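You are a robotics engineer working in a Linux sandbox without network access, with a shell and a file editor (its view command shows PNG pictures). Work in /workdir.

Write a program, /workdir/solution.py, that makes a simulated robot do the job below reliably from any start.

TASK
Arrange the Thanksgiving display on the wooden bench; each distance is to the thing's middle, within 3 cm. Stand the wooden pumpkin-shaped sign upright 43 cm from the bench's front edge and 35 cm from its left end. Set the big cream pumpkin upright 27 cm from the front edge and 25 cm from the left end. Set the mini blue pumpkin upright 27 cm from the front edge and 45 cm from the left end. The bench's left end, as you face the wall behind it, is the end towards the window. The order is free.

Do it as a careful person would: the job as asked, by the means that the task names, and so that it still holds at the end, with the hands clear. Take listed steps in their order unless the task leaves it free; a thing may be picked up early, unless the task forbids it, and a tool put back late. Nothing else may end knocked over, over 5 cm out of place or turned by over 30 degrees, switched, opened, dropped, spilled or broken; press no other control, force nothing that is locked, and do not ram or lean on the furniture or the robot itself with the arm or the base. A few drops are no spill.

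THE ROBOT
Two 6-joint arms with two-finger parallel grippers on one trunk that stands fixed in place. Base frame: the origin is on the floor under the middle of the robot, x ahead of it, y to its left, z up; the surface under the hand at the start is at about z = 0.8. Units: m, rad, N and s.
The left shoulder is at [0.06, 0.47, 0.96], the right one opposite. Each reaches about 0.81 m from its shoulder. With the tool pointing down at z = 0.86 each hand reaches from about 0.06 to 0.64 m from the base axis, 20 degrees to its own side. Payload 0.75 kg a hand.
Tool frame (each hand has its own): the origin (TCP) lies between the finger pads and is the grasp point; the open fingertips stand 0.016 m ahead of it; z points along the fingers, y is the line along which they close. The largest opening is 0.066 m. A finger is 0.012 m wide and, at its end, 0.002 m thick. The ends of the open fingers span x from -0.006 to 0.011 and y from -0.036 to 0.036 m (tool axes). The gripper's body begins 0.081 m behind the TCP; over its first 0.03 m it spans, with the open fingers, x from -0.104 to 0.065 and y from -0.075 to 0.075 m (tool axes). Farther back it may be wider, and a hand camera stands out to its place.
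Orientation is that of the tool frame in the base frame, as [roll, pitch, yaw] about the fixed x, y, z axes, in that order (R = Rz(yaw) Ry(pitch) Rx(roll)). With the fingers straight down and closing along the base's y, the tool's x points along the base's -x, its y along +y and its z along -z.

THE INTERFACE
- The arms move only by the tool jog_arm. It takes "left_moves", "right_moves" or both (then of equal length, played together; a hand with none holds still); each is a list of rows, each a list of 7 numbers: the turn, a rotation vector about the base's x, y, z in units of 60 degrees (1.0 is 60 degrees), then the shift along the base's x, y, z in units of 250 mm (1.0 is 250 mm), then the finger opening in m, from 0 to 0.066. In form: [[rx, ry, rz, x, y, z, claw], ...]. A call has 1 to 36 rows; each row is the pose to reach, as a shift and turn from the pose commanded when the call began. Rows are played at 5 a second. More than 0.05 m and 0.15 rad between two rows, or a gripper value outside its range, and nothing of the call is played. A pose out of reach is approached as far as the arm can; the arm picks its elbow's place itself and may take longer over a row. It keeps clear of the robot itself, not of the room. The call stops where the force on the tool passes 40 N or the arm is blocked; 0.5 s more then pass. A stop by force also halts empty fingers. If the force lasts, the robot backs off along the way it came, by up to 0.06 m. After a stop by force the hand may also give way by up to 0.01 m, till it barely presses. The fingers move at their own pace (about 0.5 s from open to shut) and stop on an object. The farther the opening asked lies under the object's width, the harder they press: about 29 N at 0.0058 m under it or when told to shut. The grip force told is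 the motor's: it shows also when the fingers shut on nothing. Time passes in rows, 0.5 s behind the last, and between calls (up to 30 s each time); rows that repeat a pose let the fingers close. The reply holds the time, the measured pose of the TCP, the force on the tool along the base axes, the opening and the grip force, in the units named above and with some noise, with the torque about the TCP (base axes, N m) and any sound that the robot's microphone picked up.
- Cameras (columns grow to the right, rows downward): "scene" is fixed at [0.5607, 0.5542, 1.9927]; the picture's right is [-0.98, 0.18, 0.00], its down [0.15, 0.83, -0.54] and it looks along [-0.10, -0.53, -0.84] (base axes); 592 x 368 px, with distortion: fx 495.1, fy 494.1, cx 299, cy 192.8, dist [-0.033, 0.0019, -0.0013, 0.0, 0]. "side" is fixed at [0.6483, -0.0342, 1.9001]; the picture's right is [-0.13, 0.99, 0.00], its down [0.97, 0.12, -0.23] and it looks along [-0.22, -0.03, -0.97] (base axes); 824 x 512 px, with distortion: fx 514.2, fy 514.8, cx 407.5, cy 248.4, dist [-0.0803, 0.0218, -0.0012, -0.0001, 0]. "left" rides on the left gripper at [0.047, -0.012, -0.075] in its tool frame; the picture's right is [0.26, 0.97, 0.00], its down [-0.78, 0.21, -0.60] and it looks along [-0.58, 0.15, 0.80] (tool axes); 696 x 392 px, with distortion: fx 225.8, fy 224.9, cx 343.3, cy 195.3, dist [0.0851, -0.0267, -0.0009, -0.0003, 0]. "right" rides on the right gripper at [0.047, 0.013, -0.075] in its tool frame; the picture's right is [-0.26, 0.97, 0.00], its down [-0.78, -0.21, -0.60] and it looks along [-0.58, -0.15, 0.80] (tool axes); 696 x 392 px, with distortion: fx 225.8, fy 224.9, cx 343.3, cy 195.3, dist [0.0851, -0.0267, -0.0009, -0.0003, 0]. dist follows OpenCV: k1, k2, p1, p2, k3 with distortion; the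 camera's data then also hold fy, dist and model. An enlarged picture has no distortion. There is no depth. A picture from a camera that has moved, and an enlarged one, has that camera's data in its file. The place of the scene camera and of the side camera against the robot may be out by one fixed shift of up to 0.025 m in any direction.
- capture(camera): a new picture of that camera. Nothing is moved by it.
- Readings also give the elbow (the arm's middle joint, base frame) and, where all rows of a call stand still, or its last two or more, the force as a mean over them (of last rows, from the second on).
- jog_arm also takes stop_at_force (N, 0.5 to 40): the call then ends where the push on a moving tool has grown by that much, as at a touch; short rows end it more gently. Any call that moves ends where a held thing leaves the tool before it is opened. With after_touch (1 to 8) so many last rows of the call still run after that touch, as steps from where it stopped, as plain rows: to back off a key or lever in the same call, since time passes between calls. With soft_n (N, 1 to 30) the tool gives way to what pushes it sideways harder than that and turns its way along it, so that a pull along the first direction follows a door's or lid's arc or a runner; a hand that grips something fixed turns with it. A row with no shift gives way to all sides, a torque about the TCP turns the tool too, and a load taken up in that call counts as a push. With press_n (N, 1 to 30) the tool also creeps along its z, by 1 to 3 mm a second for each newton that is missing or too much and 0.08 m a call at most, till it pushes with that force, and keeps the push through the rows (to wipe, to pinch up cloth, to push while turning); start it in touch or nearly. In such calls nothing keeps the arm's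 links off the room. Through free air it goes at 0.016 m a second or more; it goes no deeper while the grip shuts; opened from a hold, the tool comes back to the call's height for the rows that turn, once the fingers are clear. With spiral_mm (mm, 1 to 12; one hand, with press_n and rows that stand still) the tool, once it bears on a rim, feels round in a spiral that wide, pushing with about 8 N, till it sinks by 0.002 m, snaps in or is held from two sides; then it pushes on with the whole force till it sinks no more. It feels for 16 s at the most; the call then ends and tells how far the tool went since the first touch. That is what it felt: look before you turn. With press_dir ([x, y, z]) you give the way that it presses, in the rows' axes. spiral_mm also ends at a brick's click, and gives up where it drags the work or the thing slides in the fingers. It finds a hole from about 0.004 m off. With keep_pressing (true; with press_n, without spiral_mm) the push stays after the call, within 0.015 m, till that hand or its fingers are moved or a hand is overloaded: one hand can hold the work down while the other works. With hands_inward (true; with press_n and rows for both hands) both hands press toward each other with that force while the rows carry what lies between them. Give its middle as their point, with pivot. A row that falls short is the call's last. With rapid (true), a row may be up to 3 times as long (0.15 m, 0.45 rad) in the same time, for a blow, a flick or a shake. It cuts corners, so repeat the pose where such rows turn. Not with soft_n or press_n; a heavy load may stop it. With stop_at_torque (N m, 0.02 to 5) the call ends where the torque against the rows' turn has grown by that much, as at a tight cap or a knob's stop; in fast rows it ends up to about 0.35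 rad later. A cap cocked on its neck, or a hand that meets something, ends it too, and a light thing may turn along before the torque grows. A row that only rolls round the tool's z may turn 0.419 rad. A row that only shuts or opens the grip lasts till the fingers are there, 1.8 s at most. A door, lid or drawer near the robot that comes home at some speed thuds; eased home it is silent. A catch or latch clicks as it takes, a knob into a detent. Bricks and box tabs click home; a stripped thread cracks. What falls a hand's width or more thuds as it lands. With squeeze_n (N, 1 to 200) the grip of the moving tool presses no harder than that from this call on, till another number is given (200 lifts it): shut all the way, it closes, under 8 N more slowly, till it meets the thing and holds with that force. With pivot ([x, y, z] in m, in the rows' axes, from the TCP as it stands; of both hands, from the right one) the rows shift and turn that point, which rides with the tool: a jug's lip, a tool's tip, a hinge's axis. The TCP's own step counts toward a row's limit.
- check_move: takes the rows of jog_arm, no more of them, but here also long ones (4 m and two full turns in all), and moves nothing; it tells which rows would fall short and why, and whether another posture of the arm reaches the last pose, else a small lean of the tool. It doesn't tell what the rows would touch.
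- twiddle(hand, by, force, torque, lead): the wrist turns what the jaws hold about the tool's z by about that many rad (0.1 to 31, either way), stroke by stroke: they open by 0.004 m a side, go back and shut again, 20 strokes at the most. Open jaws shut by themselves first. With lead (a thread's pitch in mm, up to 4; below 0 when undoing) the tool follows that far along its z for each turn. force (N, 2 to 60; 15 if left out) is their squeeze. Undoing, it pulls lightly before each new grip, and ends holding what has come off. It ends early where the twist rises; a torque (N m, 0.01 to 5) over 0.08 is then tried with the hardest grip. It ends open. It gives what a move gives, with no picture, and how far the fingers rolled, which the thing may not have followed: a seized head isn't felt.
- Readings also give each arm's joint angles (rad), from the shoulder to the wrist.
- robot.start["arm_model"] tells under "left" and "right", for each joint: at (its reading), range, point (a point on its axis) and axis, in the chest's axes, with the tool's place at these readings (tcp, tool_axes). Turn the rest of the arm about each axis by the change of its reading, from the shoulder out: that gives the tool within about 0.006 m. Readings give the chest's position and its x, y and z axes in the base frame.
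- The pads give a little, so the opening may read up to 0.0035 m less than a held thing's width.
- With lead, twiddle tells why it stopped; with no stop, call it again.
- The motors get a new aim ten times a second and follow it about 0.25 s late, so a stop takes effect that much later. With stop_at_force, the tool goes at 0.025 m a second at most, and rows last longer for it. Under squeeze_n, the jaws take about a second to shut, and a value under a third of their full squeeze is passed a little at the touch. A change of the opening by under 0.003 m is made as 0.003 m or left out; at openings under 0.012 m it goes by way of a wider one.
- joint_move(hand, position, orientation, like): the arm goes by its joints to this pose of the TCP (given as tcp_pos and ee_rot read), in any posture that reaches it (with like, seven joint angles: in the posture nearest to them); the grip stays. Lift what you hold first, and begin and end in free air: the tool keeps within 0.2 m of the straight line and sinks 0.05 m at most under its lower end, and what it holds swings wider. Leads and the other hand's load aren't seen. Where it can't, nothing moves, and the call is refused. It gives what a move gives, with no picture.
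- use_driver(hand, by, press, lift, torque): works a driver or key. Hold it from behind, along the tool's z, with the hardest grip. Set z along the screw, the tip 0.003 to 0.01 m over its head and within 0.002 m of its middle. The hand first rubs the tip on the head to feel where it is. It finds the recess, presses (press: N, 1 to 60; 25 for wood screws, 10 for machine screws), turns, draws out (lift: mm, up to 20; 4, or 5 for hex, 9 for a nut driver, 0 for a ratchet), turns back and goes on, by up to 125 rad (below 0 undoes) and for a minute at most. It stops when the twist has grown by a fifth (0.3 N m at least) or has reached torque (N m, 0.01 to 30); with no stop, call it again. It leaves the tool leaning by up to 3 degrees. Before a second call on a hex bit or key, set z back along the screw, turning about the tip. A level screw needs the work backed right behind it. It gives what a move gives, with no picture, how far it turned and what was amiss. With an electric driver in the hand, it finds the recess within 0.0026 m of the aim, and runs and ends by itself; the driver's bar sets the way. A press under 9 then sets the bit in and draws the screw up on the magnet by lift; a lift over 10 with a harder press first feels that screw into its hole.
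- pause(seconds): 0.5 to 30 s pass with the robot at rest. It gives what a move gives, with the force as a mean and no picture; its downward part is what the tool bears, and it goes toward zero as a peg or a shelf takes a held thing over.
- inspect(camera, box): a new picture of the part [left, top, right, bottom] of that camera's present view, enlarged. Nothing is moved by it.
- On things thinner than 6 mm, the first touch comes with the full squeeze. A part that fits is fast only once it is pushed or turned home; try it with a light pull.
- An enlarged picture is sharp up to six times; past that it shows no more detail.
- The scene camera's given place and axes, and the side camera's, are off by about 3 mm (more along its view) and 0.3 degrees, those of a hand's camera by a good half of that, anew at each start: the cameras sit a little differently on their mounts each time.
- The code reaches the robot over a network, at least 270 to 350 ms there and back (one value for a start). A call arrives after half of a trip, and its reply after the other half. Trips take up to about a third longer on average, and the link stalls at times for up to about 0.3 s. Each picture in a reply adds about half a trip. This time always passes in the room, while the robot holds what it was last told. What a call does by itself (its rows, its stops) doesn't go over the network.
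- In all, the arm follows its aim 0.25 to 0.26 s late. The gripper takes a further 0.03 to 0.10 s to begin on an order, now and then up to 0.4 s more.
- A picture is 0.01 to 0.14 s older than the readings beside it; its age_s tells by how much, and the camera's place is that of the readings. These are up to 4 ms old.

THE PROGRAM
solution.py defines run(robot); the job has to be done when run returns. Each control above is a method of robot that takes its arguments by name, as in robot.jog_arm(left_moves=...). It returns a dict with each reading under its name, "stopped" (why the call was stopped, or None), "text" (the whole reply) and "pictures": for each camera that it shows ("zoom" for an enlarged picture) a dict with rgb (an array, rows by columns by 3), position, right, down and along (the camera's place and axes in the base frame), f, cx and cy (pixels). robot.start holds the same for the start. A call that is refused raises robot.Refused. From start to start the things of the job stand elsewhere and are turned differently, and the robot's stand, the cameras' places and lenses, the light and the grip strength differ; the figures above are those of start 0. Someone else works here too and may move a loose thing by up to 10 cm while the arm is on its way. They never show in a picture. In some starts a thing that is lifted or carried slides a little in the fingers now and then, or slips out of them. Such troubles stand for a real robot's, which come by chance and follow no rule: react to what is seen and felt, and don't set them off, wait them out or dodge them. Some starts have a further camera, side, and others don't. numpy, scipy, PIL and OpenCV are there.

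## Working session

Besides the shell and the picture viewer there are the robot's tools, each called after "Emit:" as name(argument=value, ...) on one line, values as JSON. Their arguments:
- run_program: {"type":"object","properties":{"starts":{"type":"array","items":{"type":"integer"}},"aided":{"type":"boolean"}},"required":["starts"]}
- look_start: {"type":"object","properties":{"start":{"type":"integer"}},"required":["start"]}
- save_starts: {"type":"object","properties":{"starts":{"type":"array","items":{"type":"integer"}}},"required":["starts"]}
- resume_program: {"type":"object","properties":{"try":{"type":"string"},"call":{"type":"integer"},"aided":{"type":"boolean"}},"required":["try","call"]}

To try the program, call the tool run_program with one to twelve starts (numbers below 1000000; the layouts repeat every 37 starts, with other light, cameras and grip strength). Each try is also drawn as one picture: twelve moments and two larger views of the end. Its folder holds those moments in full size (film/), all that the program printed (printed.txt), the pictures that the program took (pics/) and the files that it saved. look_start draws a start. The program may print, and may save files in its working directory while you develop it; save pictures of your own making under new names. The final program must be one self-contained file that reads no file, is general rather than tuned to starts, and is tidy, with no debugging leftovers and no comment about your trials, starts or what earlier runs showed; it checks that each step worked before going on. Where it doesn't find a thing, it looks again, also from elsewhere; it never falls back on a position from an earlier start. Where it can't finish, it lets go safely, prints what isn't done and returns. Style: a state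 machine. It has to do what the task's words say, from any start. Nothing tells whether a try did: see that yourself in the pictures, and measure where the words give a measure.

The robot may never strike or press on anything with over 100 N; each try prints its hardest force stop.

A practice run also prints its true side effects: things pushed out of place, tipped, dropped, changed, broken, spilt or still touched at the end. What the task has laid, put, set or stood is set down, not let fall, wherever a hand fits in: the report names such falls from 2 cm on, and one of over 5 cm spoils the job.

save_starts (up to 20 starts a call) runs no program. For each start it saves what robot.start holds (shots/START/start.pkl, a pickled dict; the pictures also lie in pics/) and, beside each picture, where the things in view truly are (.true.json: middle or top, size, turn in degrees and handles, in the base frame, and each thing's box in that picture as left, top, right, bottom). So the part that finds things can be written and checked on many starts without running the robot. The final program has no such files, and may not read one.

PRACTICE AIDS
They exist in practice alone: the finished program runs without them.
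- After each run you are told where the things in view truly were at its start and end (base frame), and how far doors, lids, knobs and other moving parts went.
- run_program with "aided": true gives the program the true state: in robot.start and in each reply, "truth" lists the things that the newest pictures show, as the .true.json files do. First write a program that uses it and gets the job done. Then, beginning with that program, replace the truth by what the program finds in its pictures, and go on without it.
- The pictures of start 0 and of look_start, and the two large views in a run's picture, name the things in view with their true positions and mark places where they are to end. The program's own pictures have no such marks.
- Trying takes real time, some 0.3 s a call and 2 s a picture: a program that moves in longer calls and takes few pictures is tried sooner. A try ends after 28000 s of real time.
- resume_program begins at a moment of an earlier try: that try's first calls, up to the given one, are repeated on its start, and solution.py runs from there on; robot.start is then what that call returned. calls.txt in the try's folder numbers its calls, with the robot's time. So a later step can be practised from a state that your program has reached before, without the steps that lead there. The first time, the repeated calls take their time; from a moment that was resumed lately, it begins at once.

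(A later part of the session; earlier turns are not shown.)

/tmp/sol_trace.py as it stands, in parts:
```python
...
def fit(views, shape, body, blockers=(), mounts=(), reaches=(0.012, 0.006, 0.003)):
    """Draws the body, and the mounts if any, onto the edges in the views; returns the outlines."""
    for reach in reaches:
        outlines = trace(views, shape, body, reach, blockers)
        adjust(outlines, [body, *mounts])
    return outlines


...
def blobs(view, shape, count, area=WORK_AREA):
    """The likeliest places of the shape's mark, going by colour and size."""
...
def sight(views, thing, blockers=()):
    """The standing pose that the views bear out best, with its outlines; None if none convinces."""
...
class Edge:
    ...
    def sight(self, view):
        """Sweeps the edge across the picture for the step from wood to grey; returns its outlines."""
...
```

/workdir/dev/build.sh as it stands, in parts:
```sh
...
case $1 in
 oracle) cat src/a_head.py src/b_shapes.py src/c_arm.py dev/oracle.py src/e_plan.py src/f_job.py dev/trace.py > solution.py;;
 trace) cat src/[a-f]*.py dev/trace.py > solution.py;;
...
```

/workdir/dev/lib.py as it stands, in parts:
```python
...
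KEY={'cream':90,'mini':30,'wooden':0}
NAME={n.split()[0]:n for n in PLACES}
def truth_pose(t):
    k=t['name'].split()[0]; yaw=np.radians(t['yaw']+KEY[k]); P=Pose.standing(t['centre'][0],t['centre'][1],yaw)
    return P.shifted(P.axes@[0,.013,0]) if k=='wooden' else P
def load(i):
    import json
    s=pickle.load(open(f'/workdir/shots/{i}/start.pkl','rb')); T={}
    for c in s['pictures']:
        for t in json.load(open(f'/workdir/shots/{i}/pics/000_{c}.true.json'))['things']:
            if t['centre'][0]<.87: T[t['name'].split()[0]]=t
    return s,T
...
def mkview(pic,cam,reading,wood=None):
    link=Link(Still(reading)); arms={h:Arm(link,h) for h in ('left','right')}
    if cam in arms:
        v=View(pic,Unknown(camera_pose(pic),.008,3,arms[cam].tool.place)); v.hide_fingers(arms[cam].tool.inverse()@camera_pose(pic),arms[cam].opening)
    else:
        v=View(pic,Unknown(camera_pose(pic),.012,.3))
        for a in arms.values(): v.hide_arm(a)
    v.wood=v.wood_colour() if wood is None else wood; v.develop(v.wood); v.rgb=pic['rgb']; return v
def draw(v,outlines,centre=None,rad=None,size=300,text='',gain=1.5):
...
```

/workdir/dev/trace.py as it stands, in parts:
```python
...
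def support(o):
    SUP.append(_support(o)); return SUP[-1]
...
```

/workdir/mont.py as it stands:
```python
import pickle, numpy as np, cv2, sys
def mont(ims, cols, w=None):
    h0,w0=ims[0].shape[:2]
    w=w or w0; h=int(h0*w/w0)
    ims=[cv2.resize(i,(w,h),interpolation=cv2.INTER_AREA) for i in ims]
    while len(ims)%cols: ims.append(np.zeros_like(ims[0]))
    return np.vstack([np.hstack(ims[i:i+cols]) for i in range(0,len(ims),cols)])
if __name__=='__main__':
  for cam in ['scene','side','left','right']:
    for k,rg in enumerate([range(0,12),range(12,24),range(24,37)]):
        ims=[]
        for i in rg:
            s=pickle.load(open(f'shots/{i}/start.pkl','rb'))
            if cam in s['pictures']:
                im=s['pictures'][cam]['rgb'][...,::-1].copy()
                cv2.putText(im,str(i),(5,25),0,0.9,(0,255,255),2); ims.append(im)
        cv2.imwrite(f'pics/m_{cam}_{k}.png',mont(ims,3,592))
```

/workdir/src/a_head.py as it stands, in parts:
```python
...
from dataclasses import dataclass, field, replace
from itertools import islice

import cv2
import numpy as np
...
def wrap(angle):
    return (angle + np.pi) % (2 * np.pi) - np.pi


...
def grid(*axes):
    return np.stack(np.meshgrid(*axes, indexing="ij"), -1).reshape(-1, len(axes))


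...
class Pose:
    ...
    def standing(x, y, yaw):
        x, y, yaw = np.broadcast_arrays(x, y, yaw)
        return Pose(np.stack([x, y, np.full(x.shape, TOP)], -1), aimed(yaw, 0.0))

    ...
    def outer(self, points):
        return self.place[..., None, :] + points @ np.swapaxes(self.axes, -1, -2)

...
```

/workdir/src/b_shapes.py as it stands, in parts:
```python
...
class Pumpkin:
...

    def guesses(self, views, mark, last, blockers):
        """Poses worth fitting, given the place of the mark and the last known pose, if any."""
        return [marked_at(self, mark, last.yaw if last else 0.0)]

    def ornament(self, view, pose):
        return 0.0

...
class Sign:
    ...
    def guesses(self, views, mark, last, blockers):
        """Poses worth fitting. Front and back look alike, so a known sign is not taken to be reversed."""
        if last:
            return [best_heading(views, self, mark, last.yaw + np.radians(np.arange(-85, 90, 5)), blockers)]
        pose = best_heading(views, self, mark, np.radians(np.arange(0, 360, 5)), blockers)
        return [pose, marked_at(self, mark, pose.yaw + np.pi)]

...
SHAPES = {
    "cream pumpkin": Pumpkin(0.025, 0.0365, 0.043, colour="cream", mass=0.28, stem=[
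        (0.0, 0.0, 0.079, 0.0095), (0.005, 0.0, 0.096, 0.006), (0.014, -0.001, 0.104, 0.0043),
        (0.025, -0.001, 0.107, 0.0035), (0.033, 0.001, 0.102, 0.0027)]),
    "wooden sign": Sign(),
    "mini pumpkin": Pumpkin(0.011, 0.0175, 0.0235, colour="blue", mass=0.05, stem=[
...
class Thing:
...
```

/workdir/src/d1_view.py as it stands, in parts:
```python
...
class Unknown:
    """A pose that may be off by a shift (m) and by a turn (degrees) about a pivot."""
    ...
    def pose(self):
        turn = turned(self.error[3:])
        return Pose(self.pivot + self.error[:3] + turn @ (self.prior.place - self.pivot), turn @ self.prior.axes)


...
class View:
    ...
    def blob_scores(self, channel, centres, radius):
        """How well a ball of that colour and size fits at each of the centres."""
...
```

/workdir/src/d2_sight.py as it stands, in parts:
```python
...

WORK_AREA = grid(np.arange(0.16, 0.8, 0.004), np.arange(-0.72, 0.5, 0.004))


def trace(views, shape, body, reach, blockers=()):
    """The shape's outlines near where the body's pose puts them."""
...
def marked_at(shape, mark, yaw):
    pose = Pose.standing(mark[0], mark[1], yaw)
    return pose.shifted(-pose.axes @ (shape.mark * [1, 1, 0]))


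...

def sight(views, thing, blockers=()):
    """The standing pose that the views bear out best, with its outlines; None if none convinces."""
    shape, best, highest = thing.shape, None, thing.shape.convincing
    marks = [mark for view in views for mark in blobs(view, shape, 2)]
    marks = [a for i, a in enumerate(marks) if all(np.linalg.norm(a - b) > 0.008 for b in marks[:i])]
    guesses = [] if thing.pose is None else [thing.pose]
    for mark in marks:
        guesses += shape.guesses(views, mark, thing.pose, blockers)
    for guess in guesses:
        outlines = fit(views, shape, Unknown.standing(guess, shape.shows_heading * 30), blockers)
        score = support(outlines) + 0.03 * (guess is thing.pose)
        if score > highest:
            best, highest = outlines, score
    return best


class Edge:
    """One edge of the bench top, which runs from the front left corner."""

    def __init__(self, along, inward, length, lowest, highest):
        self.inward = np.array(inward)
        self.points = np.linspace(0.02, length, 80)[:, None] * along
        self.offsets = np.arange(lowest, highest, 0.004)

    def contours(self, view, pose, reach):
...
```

View /workdir/pics/z.png

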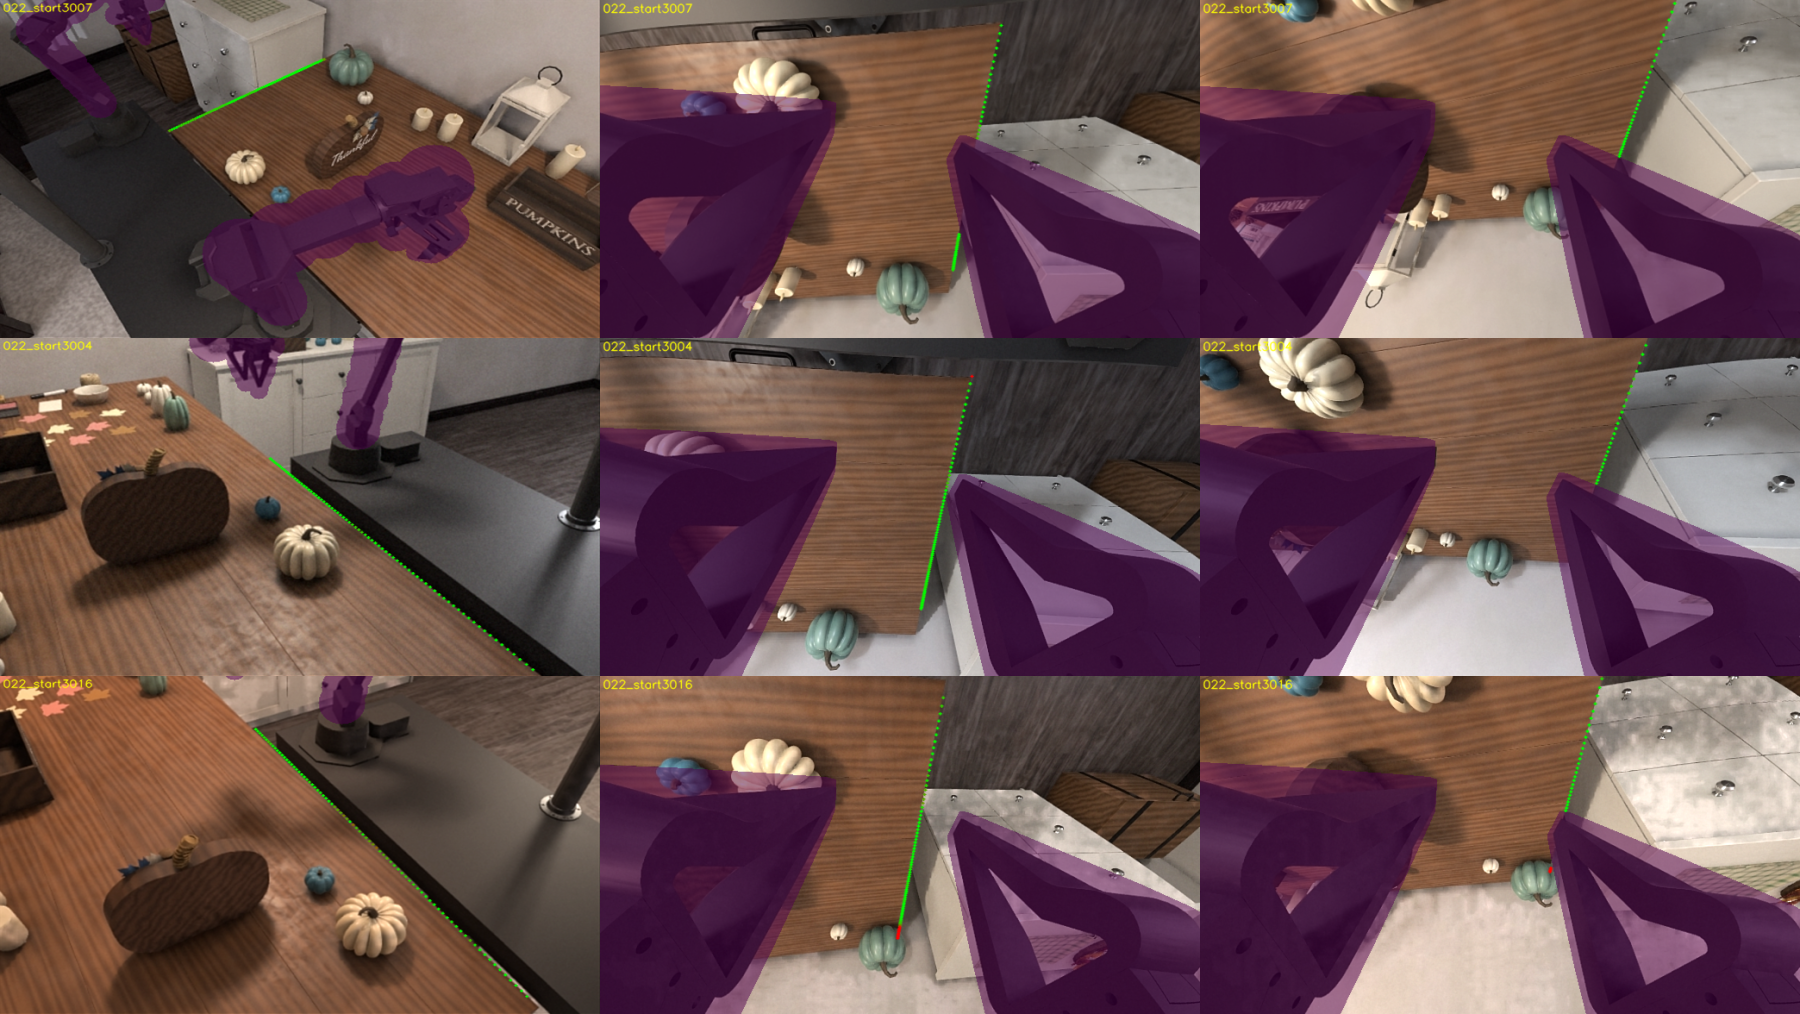

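```bash
cd /workdir && grep -e look -e study -e PLAN -e ' search ' runs/022_start3016/printed.txt | cut -c1-150 | head -20; echo; grep -e look -e study -e PLAN -e ' search ' -e ' pic ' runs/022_start3013/printed.txt | cut -c1-150 | head -50
```

```text
     look True c  [-16 -10   0] yaw -1 | w  [-42 -19   0] yaw -65 | m  [-16 -10   0] yaw -66
     study cream pumpkin 0.36 est-true [-16 -10   0] yaw -2 z 0/0 tilt 0/0
PLAN cream pumpkin left final=True pitch 63 az -1>-26 rel 0 D 0.512 to [0.455 0.05 ] yaw -26
     look True c  [-16 -10   0] yaw -2 | w  [-27  -1   0] yaw -60 | m  [-16 -10   0] yaw -66
     look False c  [-16 -10   0] yaw -2 | w  [-29  -3   0] yaw -61 | m  [-16 -10   0] yaw -66
     study cream pumpkin 0.35 est-true [-16  -9   0] yaw -3 z 0/0 tilt 0/0
PLAN cream pumpkin left final=True pitch 63 az -12>-27 rel -10 D 0.511 to [0.455 0.05 ] yaw -17
     look False c  [-15  -9   0] yaw 2 | w  [-27  -2   0] yaw -61 | m  [-16 -10   0] yaw -66
     study cream pumpkin 0.36 est-true [-15  -9   0] yaw -2 z 0/0 tilt 0/0
PLAN cream pumpkin left final=True pitch 63 az 5>-20 rel 10 D 0.517 to [0.455 0.05 ] yaw -30
     look False c  [-12  -7   7] yaw -6 | w  [-27  -3   0] yaw -60 | m UNSEEN [-17  -9   0] yaw -66
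     look False c  [-16 -11   0] yaw -7 | w  [-28  -3   0] yaw -61 | m  [-16 -10   0] yaw -66
     study wooden sign 0.21 est-true [-29  -3   0] yaw -62 z 0/0 tilt 0/1
PLAN wooden sign right final=True pitch 26 az 71>56 rel 133 D 0.554 to [ 0.626 -0.049] yaw -77
     look True c  [-16 -11   0] yaw -7 | w  [-17  -7   0] yaw 1 | m  [-17 -11   0] yaw -66
     look False c  [-16 -11   0] yaw -7 | w  [-18 -11   0] yaw -0 | m  [-16 -10   0] yaw -66
     study wooden sign 0.50 est-true [-18 -10   0] yaw 0 z -0/0 tilt 0/1
PLAN wooden sign right final=True pitch 32 az 20>35 rel 20 D 0.549 to [ 0.611 -0.041] yaw 15
     look False c  [-16 -11   0] yaw -7 | w  [-18 -11   0] yaw 1 | m  [-16 -10   0] yaw -66
     study mini pumpkin 0.73 est-true [-16 -10   0] yaw -66 z -0/0 tilt 0/0

1    pic left  [cream [ 0.271 -0.013  0.856] y-172 t0] [mini [ 0.287 -0.171  0.83 ] y51 t0] [wooden [ 0.515 -0.19   0.922] y0 t1]
     look True c  [-2 -6  0] yaw 82 | w  [-1 -6  0] yaw 0 | m  [-2 -9  0] yaw -81
     study cream pumpkin 0.37 est-true [ 1 -5  0] yaw 5 z 0/0 tilt 0/0
PLAN cream pumpkin left final=True pitch 63 az -77>-72 rel 0 D 0.487 to [0.469 0.112] yaw -72
     look True c  [-2 -7  0] yaw 1 | w  [-1 -6  0] yaw 0 | m  [-3 -9  0] yaw -81
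     look False c  [-2 -7  0] yaw 1 | w  [-1 -6  0] yaw 1 | m  [-2 -9  0] yaw -81
     study cream pumpkin 0.38 est-true [-1 -6  0] yaw 11 z 0/0 tilt 0/0
PLAN cream pumpkin left final=True pitch 54 az -67>-62 rel 0 D 0.503 to [0.469 0.112] yaw -62
     look False c  [ 1 -7  0] yaw 5 | w  [-1 -6  0] yaw 0 | m  [-3 -9  0] yaw -81
     study wooden sign 0.58 est-true [-1 -5  0] yaw 0 z -0/0 tilt 0/1
PLAN wooden sign right final=False pitch 44 az 8>23 rel 8 D 0.486 to [ 0.45 -0.05] yaw 15
     look False c  [ 1 -5  0] yaw 5 | w  [-4 -6  0] yaw 1 | m UNSEEN [-2 -8  0] yaw -81
     look False c  [ 1 -6  0] yaw 5 | w  [-4 -9  0] yaw 2 | m UNSEEN [-2 -8  0] yaw -81
105 231s search L [0.299 0.557 1.103] w65.9 F2 Fz-2   
106 237s search L [0.242 0.201 1.118] w65.9 F6 Fz1   
     look None c  [ 1 -6  0] yaw 5 | w  [-4 -9  0] yaw 2 | m  [-2 -8  0] yaw -81
108 243s search L [0.297 0.558 1.103] w65.9 F7 Fz-5   
     study wooden sign 0.49 est-true [-5 -9  0] yaw 2 z 0/0 tilt 0/1
PLAN wooden sign left final=True pitch 26 az -38>-38 rel -54 D 0.559 to [0.625 0.023] yaw 16
     look False c  [ 1 -6  0] yaw 5 | w  [-5 -9  0] yaw 1 | m UNSEEN [-2 -8  0] yaw -81
     look False c  [ 1 -6  0] yaw 5 | w  [-3 -9  0] yaw 2 | m UNSEEN [-2 -8  0] yaw -81
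     look False c  [ 1 -6  0] yaw 5 | w  [ -4 -10  -1] yaw 2 | m UNSEEN [-2 -8  0] yaw -81
     look False c  [ 1 -6  0] yaw 5 | w  [-1 -5 -2] yaw 1 | m UNSEEN [ -3 -10   0] yaw -81
     look True c  [ 1 -6  0] yaw 5 | w  [ -8 -10   0] yaw 1 | m  [-2 -9  0] yaw -81
     study wooden sign 0.43 est-true [-6 -9  0] yaw 1 z 0/0 tilt 0/1
PLAN wooden sign left final=True pitch 20 az -25>-25 rel -40 D 0.556 to [0.625 0.023] yaw 15
     look False c  [ 0 -6  0] yaw 5 | w  [-8 -6  0] yaw 3 | m UNSEEN [-2 -9  0] yaw -81
     look False c  [ 0 -6  0] yaw 5 | w  [-6 -8  0] yaw -0 | m  [-2 -8  0] yaw -81
     study mini pumpkin 0.75 est-true [-2 -8  0] yaw -81 z 0/0 tilt 0/0
PLAN mini pumpkin right final=True pitch 63 az -10>-10 rel -10 D 0.512 to [ 0.468 -0.088] yaw 0
     look False c  [ 0 -6  0] yaw 5 | w  [ 2 -4  0] yaw -1 | m UNSEEN [-5 -5  0] yaw -80
233 501s search L [0.298 0.559 1.104] w65.9 F5 Fz-3   
234 506s search L [0.242 0.201 1.116] w65.9 F8 Fz-7   
     look None c  [ 0 -6  0] yaw 5 | w  [ 2 -4  0] yaw -1 | m UNSEEN [-5 -5  0] yaw -80
236 510s search L [0.36  0.149 1.121] w65.9 F10 Fz5   
     look None c  [ 0 -6  0] yaw 5 | w  [ 2 -4  0] yaw -1 | m  [-5 -5  0] yaw -80
238 517s search L [0.297 0.559 1.103] w65.9 F3 Fz2   
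     study wooden sign 0.39 est-true [ 1 -4  0] yaw 2 z 0/0 tilt 0/1
PLAN wooden sign left final=True pitch 20 az -37>-27 rel -51 D 0.560 to [0.623 0.023] yaw 25
     look False c  [ 1 -6  0] yaw 5 | w  [-7 -8  0] yaw 6 | m UNSEEN [-5 -5  0] yaw -80
     look False c  [ 0 -6  0] yaw 5 | w  [-6 -8  0] yaw -3 | m UNSEEN [-5 -5  0] yaw -80
     look False c  [ 0 -6  0] yaw 5 | w  [-4 -6 -2] yaw -4 | m UNSEEN [-5 -5  0] yaw -80
     look False c  [ 0 -7  0] yaw 5 | w  [-5 -9  0] yaw -4 | m UNSEEN [-5 -5  0] yaw -80
278 596s search L [0.299 0.56  1.104] w65.6 F6 Fz-4   
279 601s search L [0.243 0.202 1.117] w65.6 F12 Fz-10   
     look None c  [ 0 -7  0] yaw 5 | w  [-5 -9  0] yaw -4 | m UNSEEN [-5 -5  0] yaw -80
281 605s search L [0.358 0.15  1.119] w65.6 F5 Fz-4   
     look None c  [ 0 -7  0] yaw 5 | w  [-5 -9  0] yaw -4 | m  [-5 -5  0] yaw -80
283 612s search L [0.3   0.559 1.104] w65.6 F3 Fz-2   
```

```bash
cd /workdir/dev && cat > t14.py <<'E'
from lib import *
# fixed view with channels and the sign's blobs:  t14.py RUN n
L=pickle.load(open(f'/workdir/runs/{sys.argv[1]}/log.pkl','rb')); W={}; ims=[]
for e in L:
    if e['cam'] not in W: W[e['cam']]=mkview(e['pic'],e['cam'],e['last']).wood
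    if e['n'] in map(int,sys.argv[2:]):
        v=mkview(e['pic'],e['cam'],e['last'],W[e['cam']]); sh=SHAPES['wooden sign']; P=truth_pose(e['truth']['wooden'])
        marks=blobs(v,sh,3); print(e['n'],'true mark',P.outer(sh.mark[None])*1e3,[np.round(m*1e3) for m in marks],v.blob_scores('twine',np.array(marks+[P.outer(sh.mark[None])[0]]),.016)*100)
        row=[]
        for g in [P]+[g for m in marks[:2] for g in sh.guesses([v],m,None,())]:
            ol=fit([v],sh,Unknown.standing(g)); b=ol[0].body.pose; print('  guess yaw',round(np.degrees(g.yaw)),'->',round(np.degrees(b.yaw)),np.round((b.place-P.place)*1e3),f'{support(ol):.2f}')
            row.append(draw(v,ol,P.outer(sh.middle[None])[0],.22,size=300,text=f'{support(ol):.2f}'))
        ims.append(np.hstack(row+[row[0]*0]*(5-len(row))))
cv2.imwrite('/workdir/pics/z.png',np.vstack(ims))
E
python3 - <<'E'
import pickle
for r in('3016','3013'):
    L=pickle.load(open(f'/workdir/runs/022_start{r}/log.pkl','rb')); print([e['n'] for e in L if e['tag']=='inspect'])
E
python3 t14.py 022_start3016 13
```

```text
[11, 17, 36, 79, 85, 126, 166]
[11, 20, 65, 104, 154, 191, 232, 277]Traceback (most recent call last):
  File "/workdir/dev/t14.py", line 14, in <module>
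    cv2.imwrite('/workdir/pics/z.png',np.vstack(ims))
                                      ~~~~~~~~~^^^^^
    return _nx.concatenate(arrs, 0, dtype=dtype, casting=casting)
           ~~~~~~~~~~~~~~~^^^^^^^^^^^^^^^^^^^^^^^^^^^^^^^^^^^^^^^
ValueError: need at least one array to concatenate
```

View /workdir/pics/z.png

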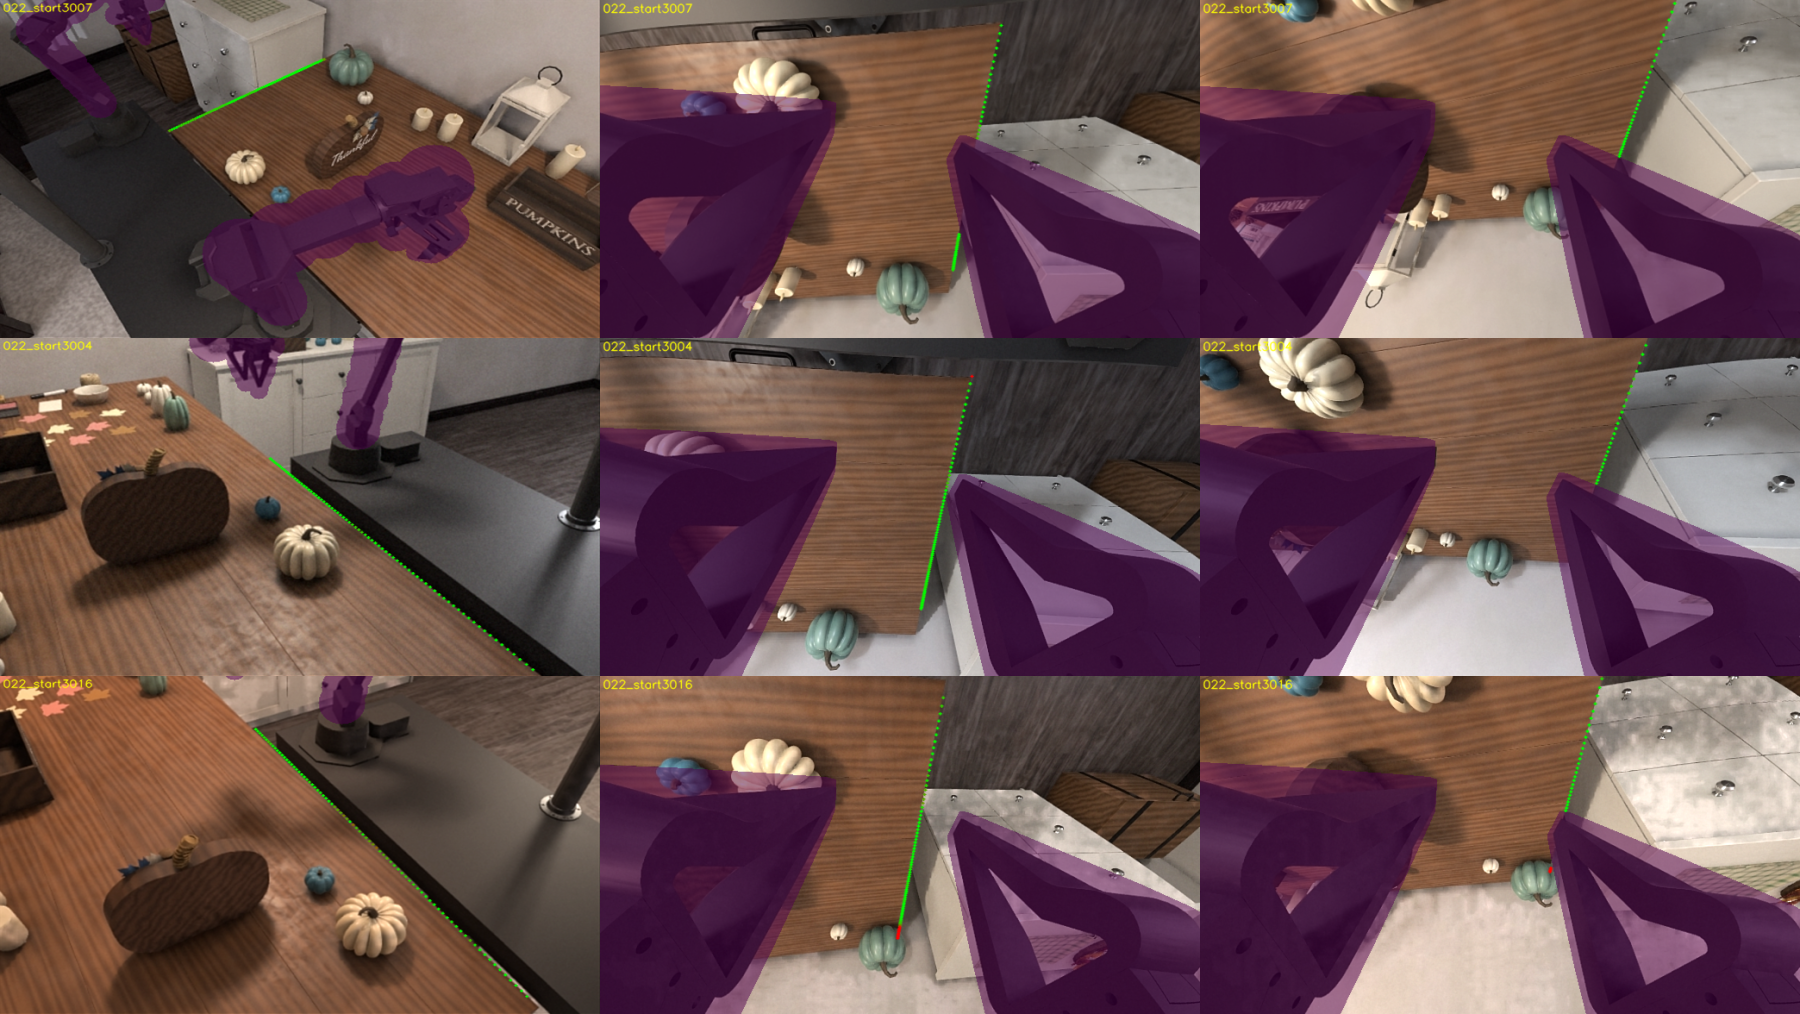

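```bash
cd /workdir/dev && python3 t14.py 022_start3016 11 79
```

```text
11 true mark [[ 594.  -129.  1018.5]] [array([ 560., -708., 1018.]), array([ 572., -144., 1018.]), array([ 596., -116., 1018.])] [77.2 73.6 71.1 63.3]
  guess yaw 0 -> 0 [-8. -3. -0.] 0.54
  guess yaw 110 -> 111 [ -46. -586.    0.] 0.12
  guess yaw -70 -> -68 [ -35. -599.   -0.] 0.09
  guess yaw -70 -> -65 [-22. -18.   0.] 0.31
  guess yaw 110 -> 106 [-32.   7.  -0.] 0.21
79 true mark [[ 594.  -129.  1018.5]] [array([ 560., -708., 1018.]), array([ 572., -144., 1018.]), array([ 596., -120., 1018.])] [78.3 74.4 69.3 62.7]
  guess yaw 0 -> 0 [-9. -3. -0.] 0.55
  guess yaw 165 -> 160 [ -52. -575.    0.] 0.08
  guess yaw -15 -> -4 [ -37. -604.   -0.] 0.09
  guess yaw -70 -> -64 [-21. -17.   0.] 0.32
  guess yaw 110 -> 106 [-32.   9.   0.] 0.21
```

```bash
cd /workdir/dev && cat > mkset.py <<'E'
from lib import *
# collects the fixed views of all inspect states, with truth
import os
S=[]
for d in sorted(glob.glob('/workdir/runs/*')):
    if not os.path.exists(d+'/log.pkl') or int(d[14:17])<14: continue
    L=pickle.load(open(d+'/log.pkl','rb')); W={}; prev=None
    for e in L:
        if e['cam'] in('scene','side') and not e['zoom']:
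            if e['cam'] not in W: W[e['cam']]=mkview(e['pic'],e['cam'],e['last']).wood
            key=(e['cam'],tuple(np.round(e['truth']['wooden']['centre'],2)),tuple(np.round(e['truth']['mini']['centre'],2)),tuple(np.round(e['truth']['cream']['centre'],2))) if all(k in e['truth'] for k in KEY) else None
            if e['tag']=='inspect' and key and key not in W and e['cam']=='scene':
                W[key]=1; S.append(dict(e,run=d[14:],wood=W[e['cam']]))
pickle.dump(S,open('/workdir/dev/set.pkl','wb')); print(len(S))
E
python3 mkset.py; cat > t15.py <<'E'
from lib import *
# sight() with no prior on single scene views:  t15.py part
S=pickle.load(open('/workdir/dev/set.pkl','rb'))[int(sys.argv[1])::2]; t0=time.time(); sc={k:[] for k in KEY}
for e in S:
    v=mkview(e['pic'],e['cam'],e['last'],e['wood'])
    for k in (sys.argv[2].split(',') if len(sys.argv)>2 else KEY):
        P=truth_pose(e['truth'][k]); th=Thing(NAME[k],SHAPES[NAME[k]])
        bl=[(SHAPES[NAME[o]].distance,truth_pose(e['truth'][o])) for o in KEY if o!=k]
        ref=fit([v],th.shape,Unknown.standing(P,30*th.shape.shows_heading),bl,reaches=(.02,.012,.006,.003)); ol=sight([v],th,bl)
        r=support(ref); 
        if not ol:
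            if r>.3: print(e['run'],e['n'],k,f'MISSED ref {r:.2f}')
            continue
        b=ol[0].body.pose; d=np.linalg.norm(b.place-(ref[0].body.pose.place if r>.3 else P.place)); dy=np.degrees(wrap(2*(b.yaw-P.yaw))/2)*(k=='wooden')
        if d>(.01 if r>.3 else .035) or abs(dy)>8: print(e['run'],e['n'],k,f'WRONG {support(ol):.2f} ref {r:.2f} d {d*1e3:.0f} yaw {dy:.0f}')
        else: sc[k].append(support(ol))
print({k:(len(v),np.round(np.percentile(v,[0,5,25,50])*100)) for k,v in sc.items() if v},len(S),f'{time.time()-t0:.0f}s')
E
python3 t15.py 0 & python3 t15.py 1; wait
```

```text
193
014_start1 187 wooden WRONG 0.40 ref 0.54 d 26 yaw -82
014_start7 116 cream MISSED ref 0.33
014_start7 232 cream MISSED ref 0.34
014_start7 350 cream MISSED ref 0.34
014_start7 350 wooden WRONG 0.45 ref 0.60 d 33 yaw -18
014_start7 502 cream MISSED ref 0.32
014_start7 599 cream MISSED ref 0.32
014_start7 930 cream MISSED ref 0.33
014_start7 930 wooden WRONG 0.58 ref 0.64 d 13 yaw -0
014_start9 12 wooden MISSED ref 0.59
014_start9 104 wooden WRONG 0.47 ref 0.58 d 29 yaw 46
016_start15 260 wooden WRONG 0.44 ref 0.54 d 29 yaw -38
016_start2 25 cream MISSED ref 0.30
016_start2 270 cream MISSED ref 0.32
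016_start28 12 wooden MISSED ref 0.55
016_start35 29 wooden WRONG 0.31 ref 0.61 d 22 yaw -68
016_start35 108 wooden WRONG 0.33 ref 0.61 d 22 yaw -67
016_start35 232 wooden WRONG 0.38 ref 0.60 d 26 yaw 90
017_start15 178 wooden WRONG 0.47 ref 0.49 d 6 yaw -51
017_start2 376 cream MISSED ref 0.34
017_start35 12 wooden WRONG 0.31 ref 0.62 d 22 yaw -66
017_start35 88 wooden WRONG 0.32 ref 0.61 d 21 yaw -67
017_start35 497 wooden MISSED ref 0.62
017_start7 137 cream MISSED ref 0.34
017_start7 265 cream MISSED ref 0.33
017_start7 265 mini MISSED ref 0.38
020_start2 59 cream MISSED ref 0.34
020_start2 169 cream MISSED ref 0.33
020_start35 12 wooden WRONG 0.31 ref 0.62 d 22 yaw -66
020_start35 136 wooden WRONG 0.30 ref 0.62 d 23 yaw -67
020_start35 247 wooden WRONG 0.38 ref 0.62 d 27 yaw -89
020_start9 172 wooden WRONG 0.45 ref 0.55 d 26 yaw 70
022_start3004 140 cream MISSED ref 0.35
022_start3004 194 cream MISSED ref 0.35
022_start3004 194 wooden WRONG 0.61 ref 0.57 d 12 yaw 1
022_start3016 36 wooden WRONG 0.31 ref 0.54 d 20 yaw -65
022_start3019 52 wooden WRONG 0.39 ref 0.61 d 2 yaw -89
022_start3019 137 wooden WRONG 0.49 ref 0.61 d 31 yaw 72
022_start3019 219 wooden WRONG 0.45 ref 0.58 d 27 yaw -77
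{'cream': (81, array([35., 37., 42., 46.])), 'mini': (83, array([42., 57., 69., 72.])), 'wooden': (73, array([47., 52., 55., 58.]))} 96 47s
014_start1 245 wooden WRONG 0.40 ref 0.44 d 21 yaw -80
014_start7 287 cream MISSED ref 0.34
014_start7 287 wooden WRONG 0.44 ref 0.60 d 36 yaw -19
014_start7 447 cream MISSED ref 0.33
014_start7 552 cream MISSED ref 0.34
014_start7 661 cream MISSED ref 0.34
016_start15 204 wooden WRONG 0.43 ref 0.54 d 30 yaw -38
016_start2 84 cream MISSED ref 0.34
016_start2 319 cream MISSED ref 0.32
016_start28 67 wooden MISSED ref 0.55
016_start35 12 wooden WRONG 0.31 ref 0.62 d 21 yaw -66
016_start35 53 wooden WRONG 0.30 ref 0.61 d 21 yaw -66
016_start35 168 wooden MISSED ref 0.60
016_start35 280 wooden WRONG 0.41 ref 0.60 d 26 yaw -90
017_start15 231 wooden WRONG 0.44 ref 0.48 d 29 yaw -41
017_start2 59 cream MISSED ref 0.35
017_start2 304 cream MISSED ref 0.32
017_start2 418 cream MISSED ref 0.34
017_start35 45 wooden WRONG 0.32 ref 0.62 d 21 yaw -67
017_start35 211 wooden MISSED ref 0.63
017_start7 208 cream MISSED ref 0.34
020_start2 118 cream MISSED ref 0.31
020_start2 210 cream MISSED ref 0.33
020_start35 54 wooden WRONG 0.31 ref 0.61 d 22 yaw -67
020_start35 195 wooden WRONG 0.43 ref 0.59 d 31 yaw 52
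020_start35 293 wooden WRONG 0.37 ref 0.62 d 28 yaw -89
020_start9 29 wooden WRONG 0.41 ref 0.60 d 23 yaw -77
020_start9 128 wooden WRONG 0.50 ref 0.54 d 26 yaw 84
022_start3004 88 cream MISSED ref 0.35
022_start3004 148 cream MISSED ref 0.35
022_start3004 148 wooden WRONG 0.58 ref 0.54 d 14 yaw 1
022_start3013 191 wooden WRONG 0.49 ref 0.50 d 31 yaw 5
022_start3016 11 wooden WRONG 0.31 ref 0.54 d 20 yaw -65
022_start3016 79 wooden WRONG 0.32 ref 0.55 d 19 yaw -64
022_start3016 166 wooden WRONG 0.44 ref 0.58 d 24 yaw -80
022_start3019 93 wooden WRONG 0.36 ref 0.59 d 21 yaw -63
022_start3019 182 wooden WRONG 0.48 ref 0.58 d 25 yaw -76
{'cream': (83, array([35., 37., 43., 47.])), 'mini': (82, array([48., 56., 70., 72.])), 'wooden': (74, array([44., 51., 55., 57.]))} 97 48s
```

```bash
cd /workdir && python3 - <<'E'
p='src/d2_sight.py'; s=open(p).read()
a=s.index("def sight(views"); b=s.index("class Edge")
s=s[:a]+'''def colouring(views, shape, pose):
    """How well the shape's mark shows its colour in the view that shows it best."""
    mark = pose.outer(shape.mark[None])
    return max(0, *(view.blob_scores(shape.colour, mark, shape.mark_radius)[0] for view in views))


def sight(views, thing, blockers=()):
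    """The standing pose that the views bear out best, with its outlines; None if none convinces."""
    shape = thing.shape

    def tried(guess, reaches, bonus=0.0):
        body = Unknown.standing(guess, shape.shows_heading * 30)
        outlines = fit(views, shape, body, blockers, reaches=reaches)
        return support(outlines) + 0.2 * colouring(views, shape, body.pose) + bonus, body.pose, outlines

    fits = [] if thing.pose is None else [tried(thing.pose, (0.012, 0.006, 0.003), 0.06)]
    if not fits or fits[0][0] < 0.6:
        marks = [mark for view in views for mark in blobs(view, shape, 4)]
        marks = [a for i, a in enumerate(marks) if all(np.linalg.norm(a - b) > 0.012 for b in marks[:i])]
        rough = [tried(marked_at(shape, mark, yaw), (0.02, 0.01)) for mark in marks for yaw in shape.headings(thing.pose)]
        fits += [tried(pose, (0.012, 0.006, 0.003)) for _, pose, _ in sorted(rough, key=merit)[-4:]]
    score, _, outlines = max(fits, key=merit, default=(0, None, None))
    return outlines if score > CONVINCING else None


'''+s[b:]
s=s.replace('''WORK_AREA = grid(np.arange(0.16, 0.8, 0.004), np.arange(-0.72, 0.5, 0.004))
''','''WORK_AREA = grid(np.arange(0.16, 0.8, 0.004), np.arange(-0.72, 0.5, 0.004))
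CONVINCING = 0.38  # the least score of a fit that is believed
merit = itemgetter(0)
''')
open(p,'w').write(s)
p='src/a_head.py'; s=open(p).read()
s=s.replace("from itertools import islice\n","from itertools import islice\nfrom operator import itemgetter\n"); open(p,'w').write(s)
p='src/b_shapes.py'; s=open(p).read()
a=s.index("    def guesses"); b=s.index("    def ornament")
s=s[:a]+'''    def headings(self, last):
        """Headings worth trying, given the last known pose, if any."""
        return [last.yaw if last else 0.0]

'''+s[b:]
a=s.index("    def guesses"); b=s.index("    def ornament",a)
s=s[:a]+'''    def headings(self, last):
        """Front and back look alike, so a known sign is not taken to be reversed."""
        return last.yaw + np.radians(np.arange(-80, 81, 20)) if last else np.radians(np.arange(0, 360, 20))

'''+s[b:]
open(p,'w').write(s)
E
cd dev; python3 t15.py 0 & python3 t15.py 1; wait
```

```text
017_start7 265 mini MISSED ref 0.38
022_start3004 194 wooden WRONG 0.60 ref 0.57 d 12 yaw 1
022_start3013 232 wooden WRONG 0.49 ref 0.48 d 31 yaw 30
{'cream': (96, array([31., 33., 39., 43.])), 'mini': (83, array([42., 57., 69., 72.])), 'wooden': (94, array([49., 53., 56., 59.]))} 96 81s
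022_start3013 191 wooden WRONG 0.50 ref 0.50 d 29 yaw 48
{'cream': (97, array([31., 33., 40., 45.])), 'mini': (82, array([39., 57., 70., 72.])), 'wooden': (96, array([49., 52., 56., 59.]))} 97 81s
```

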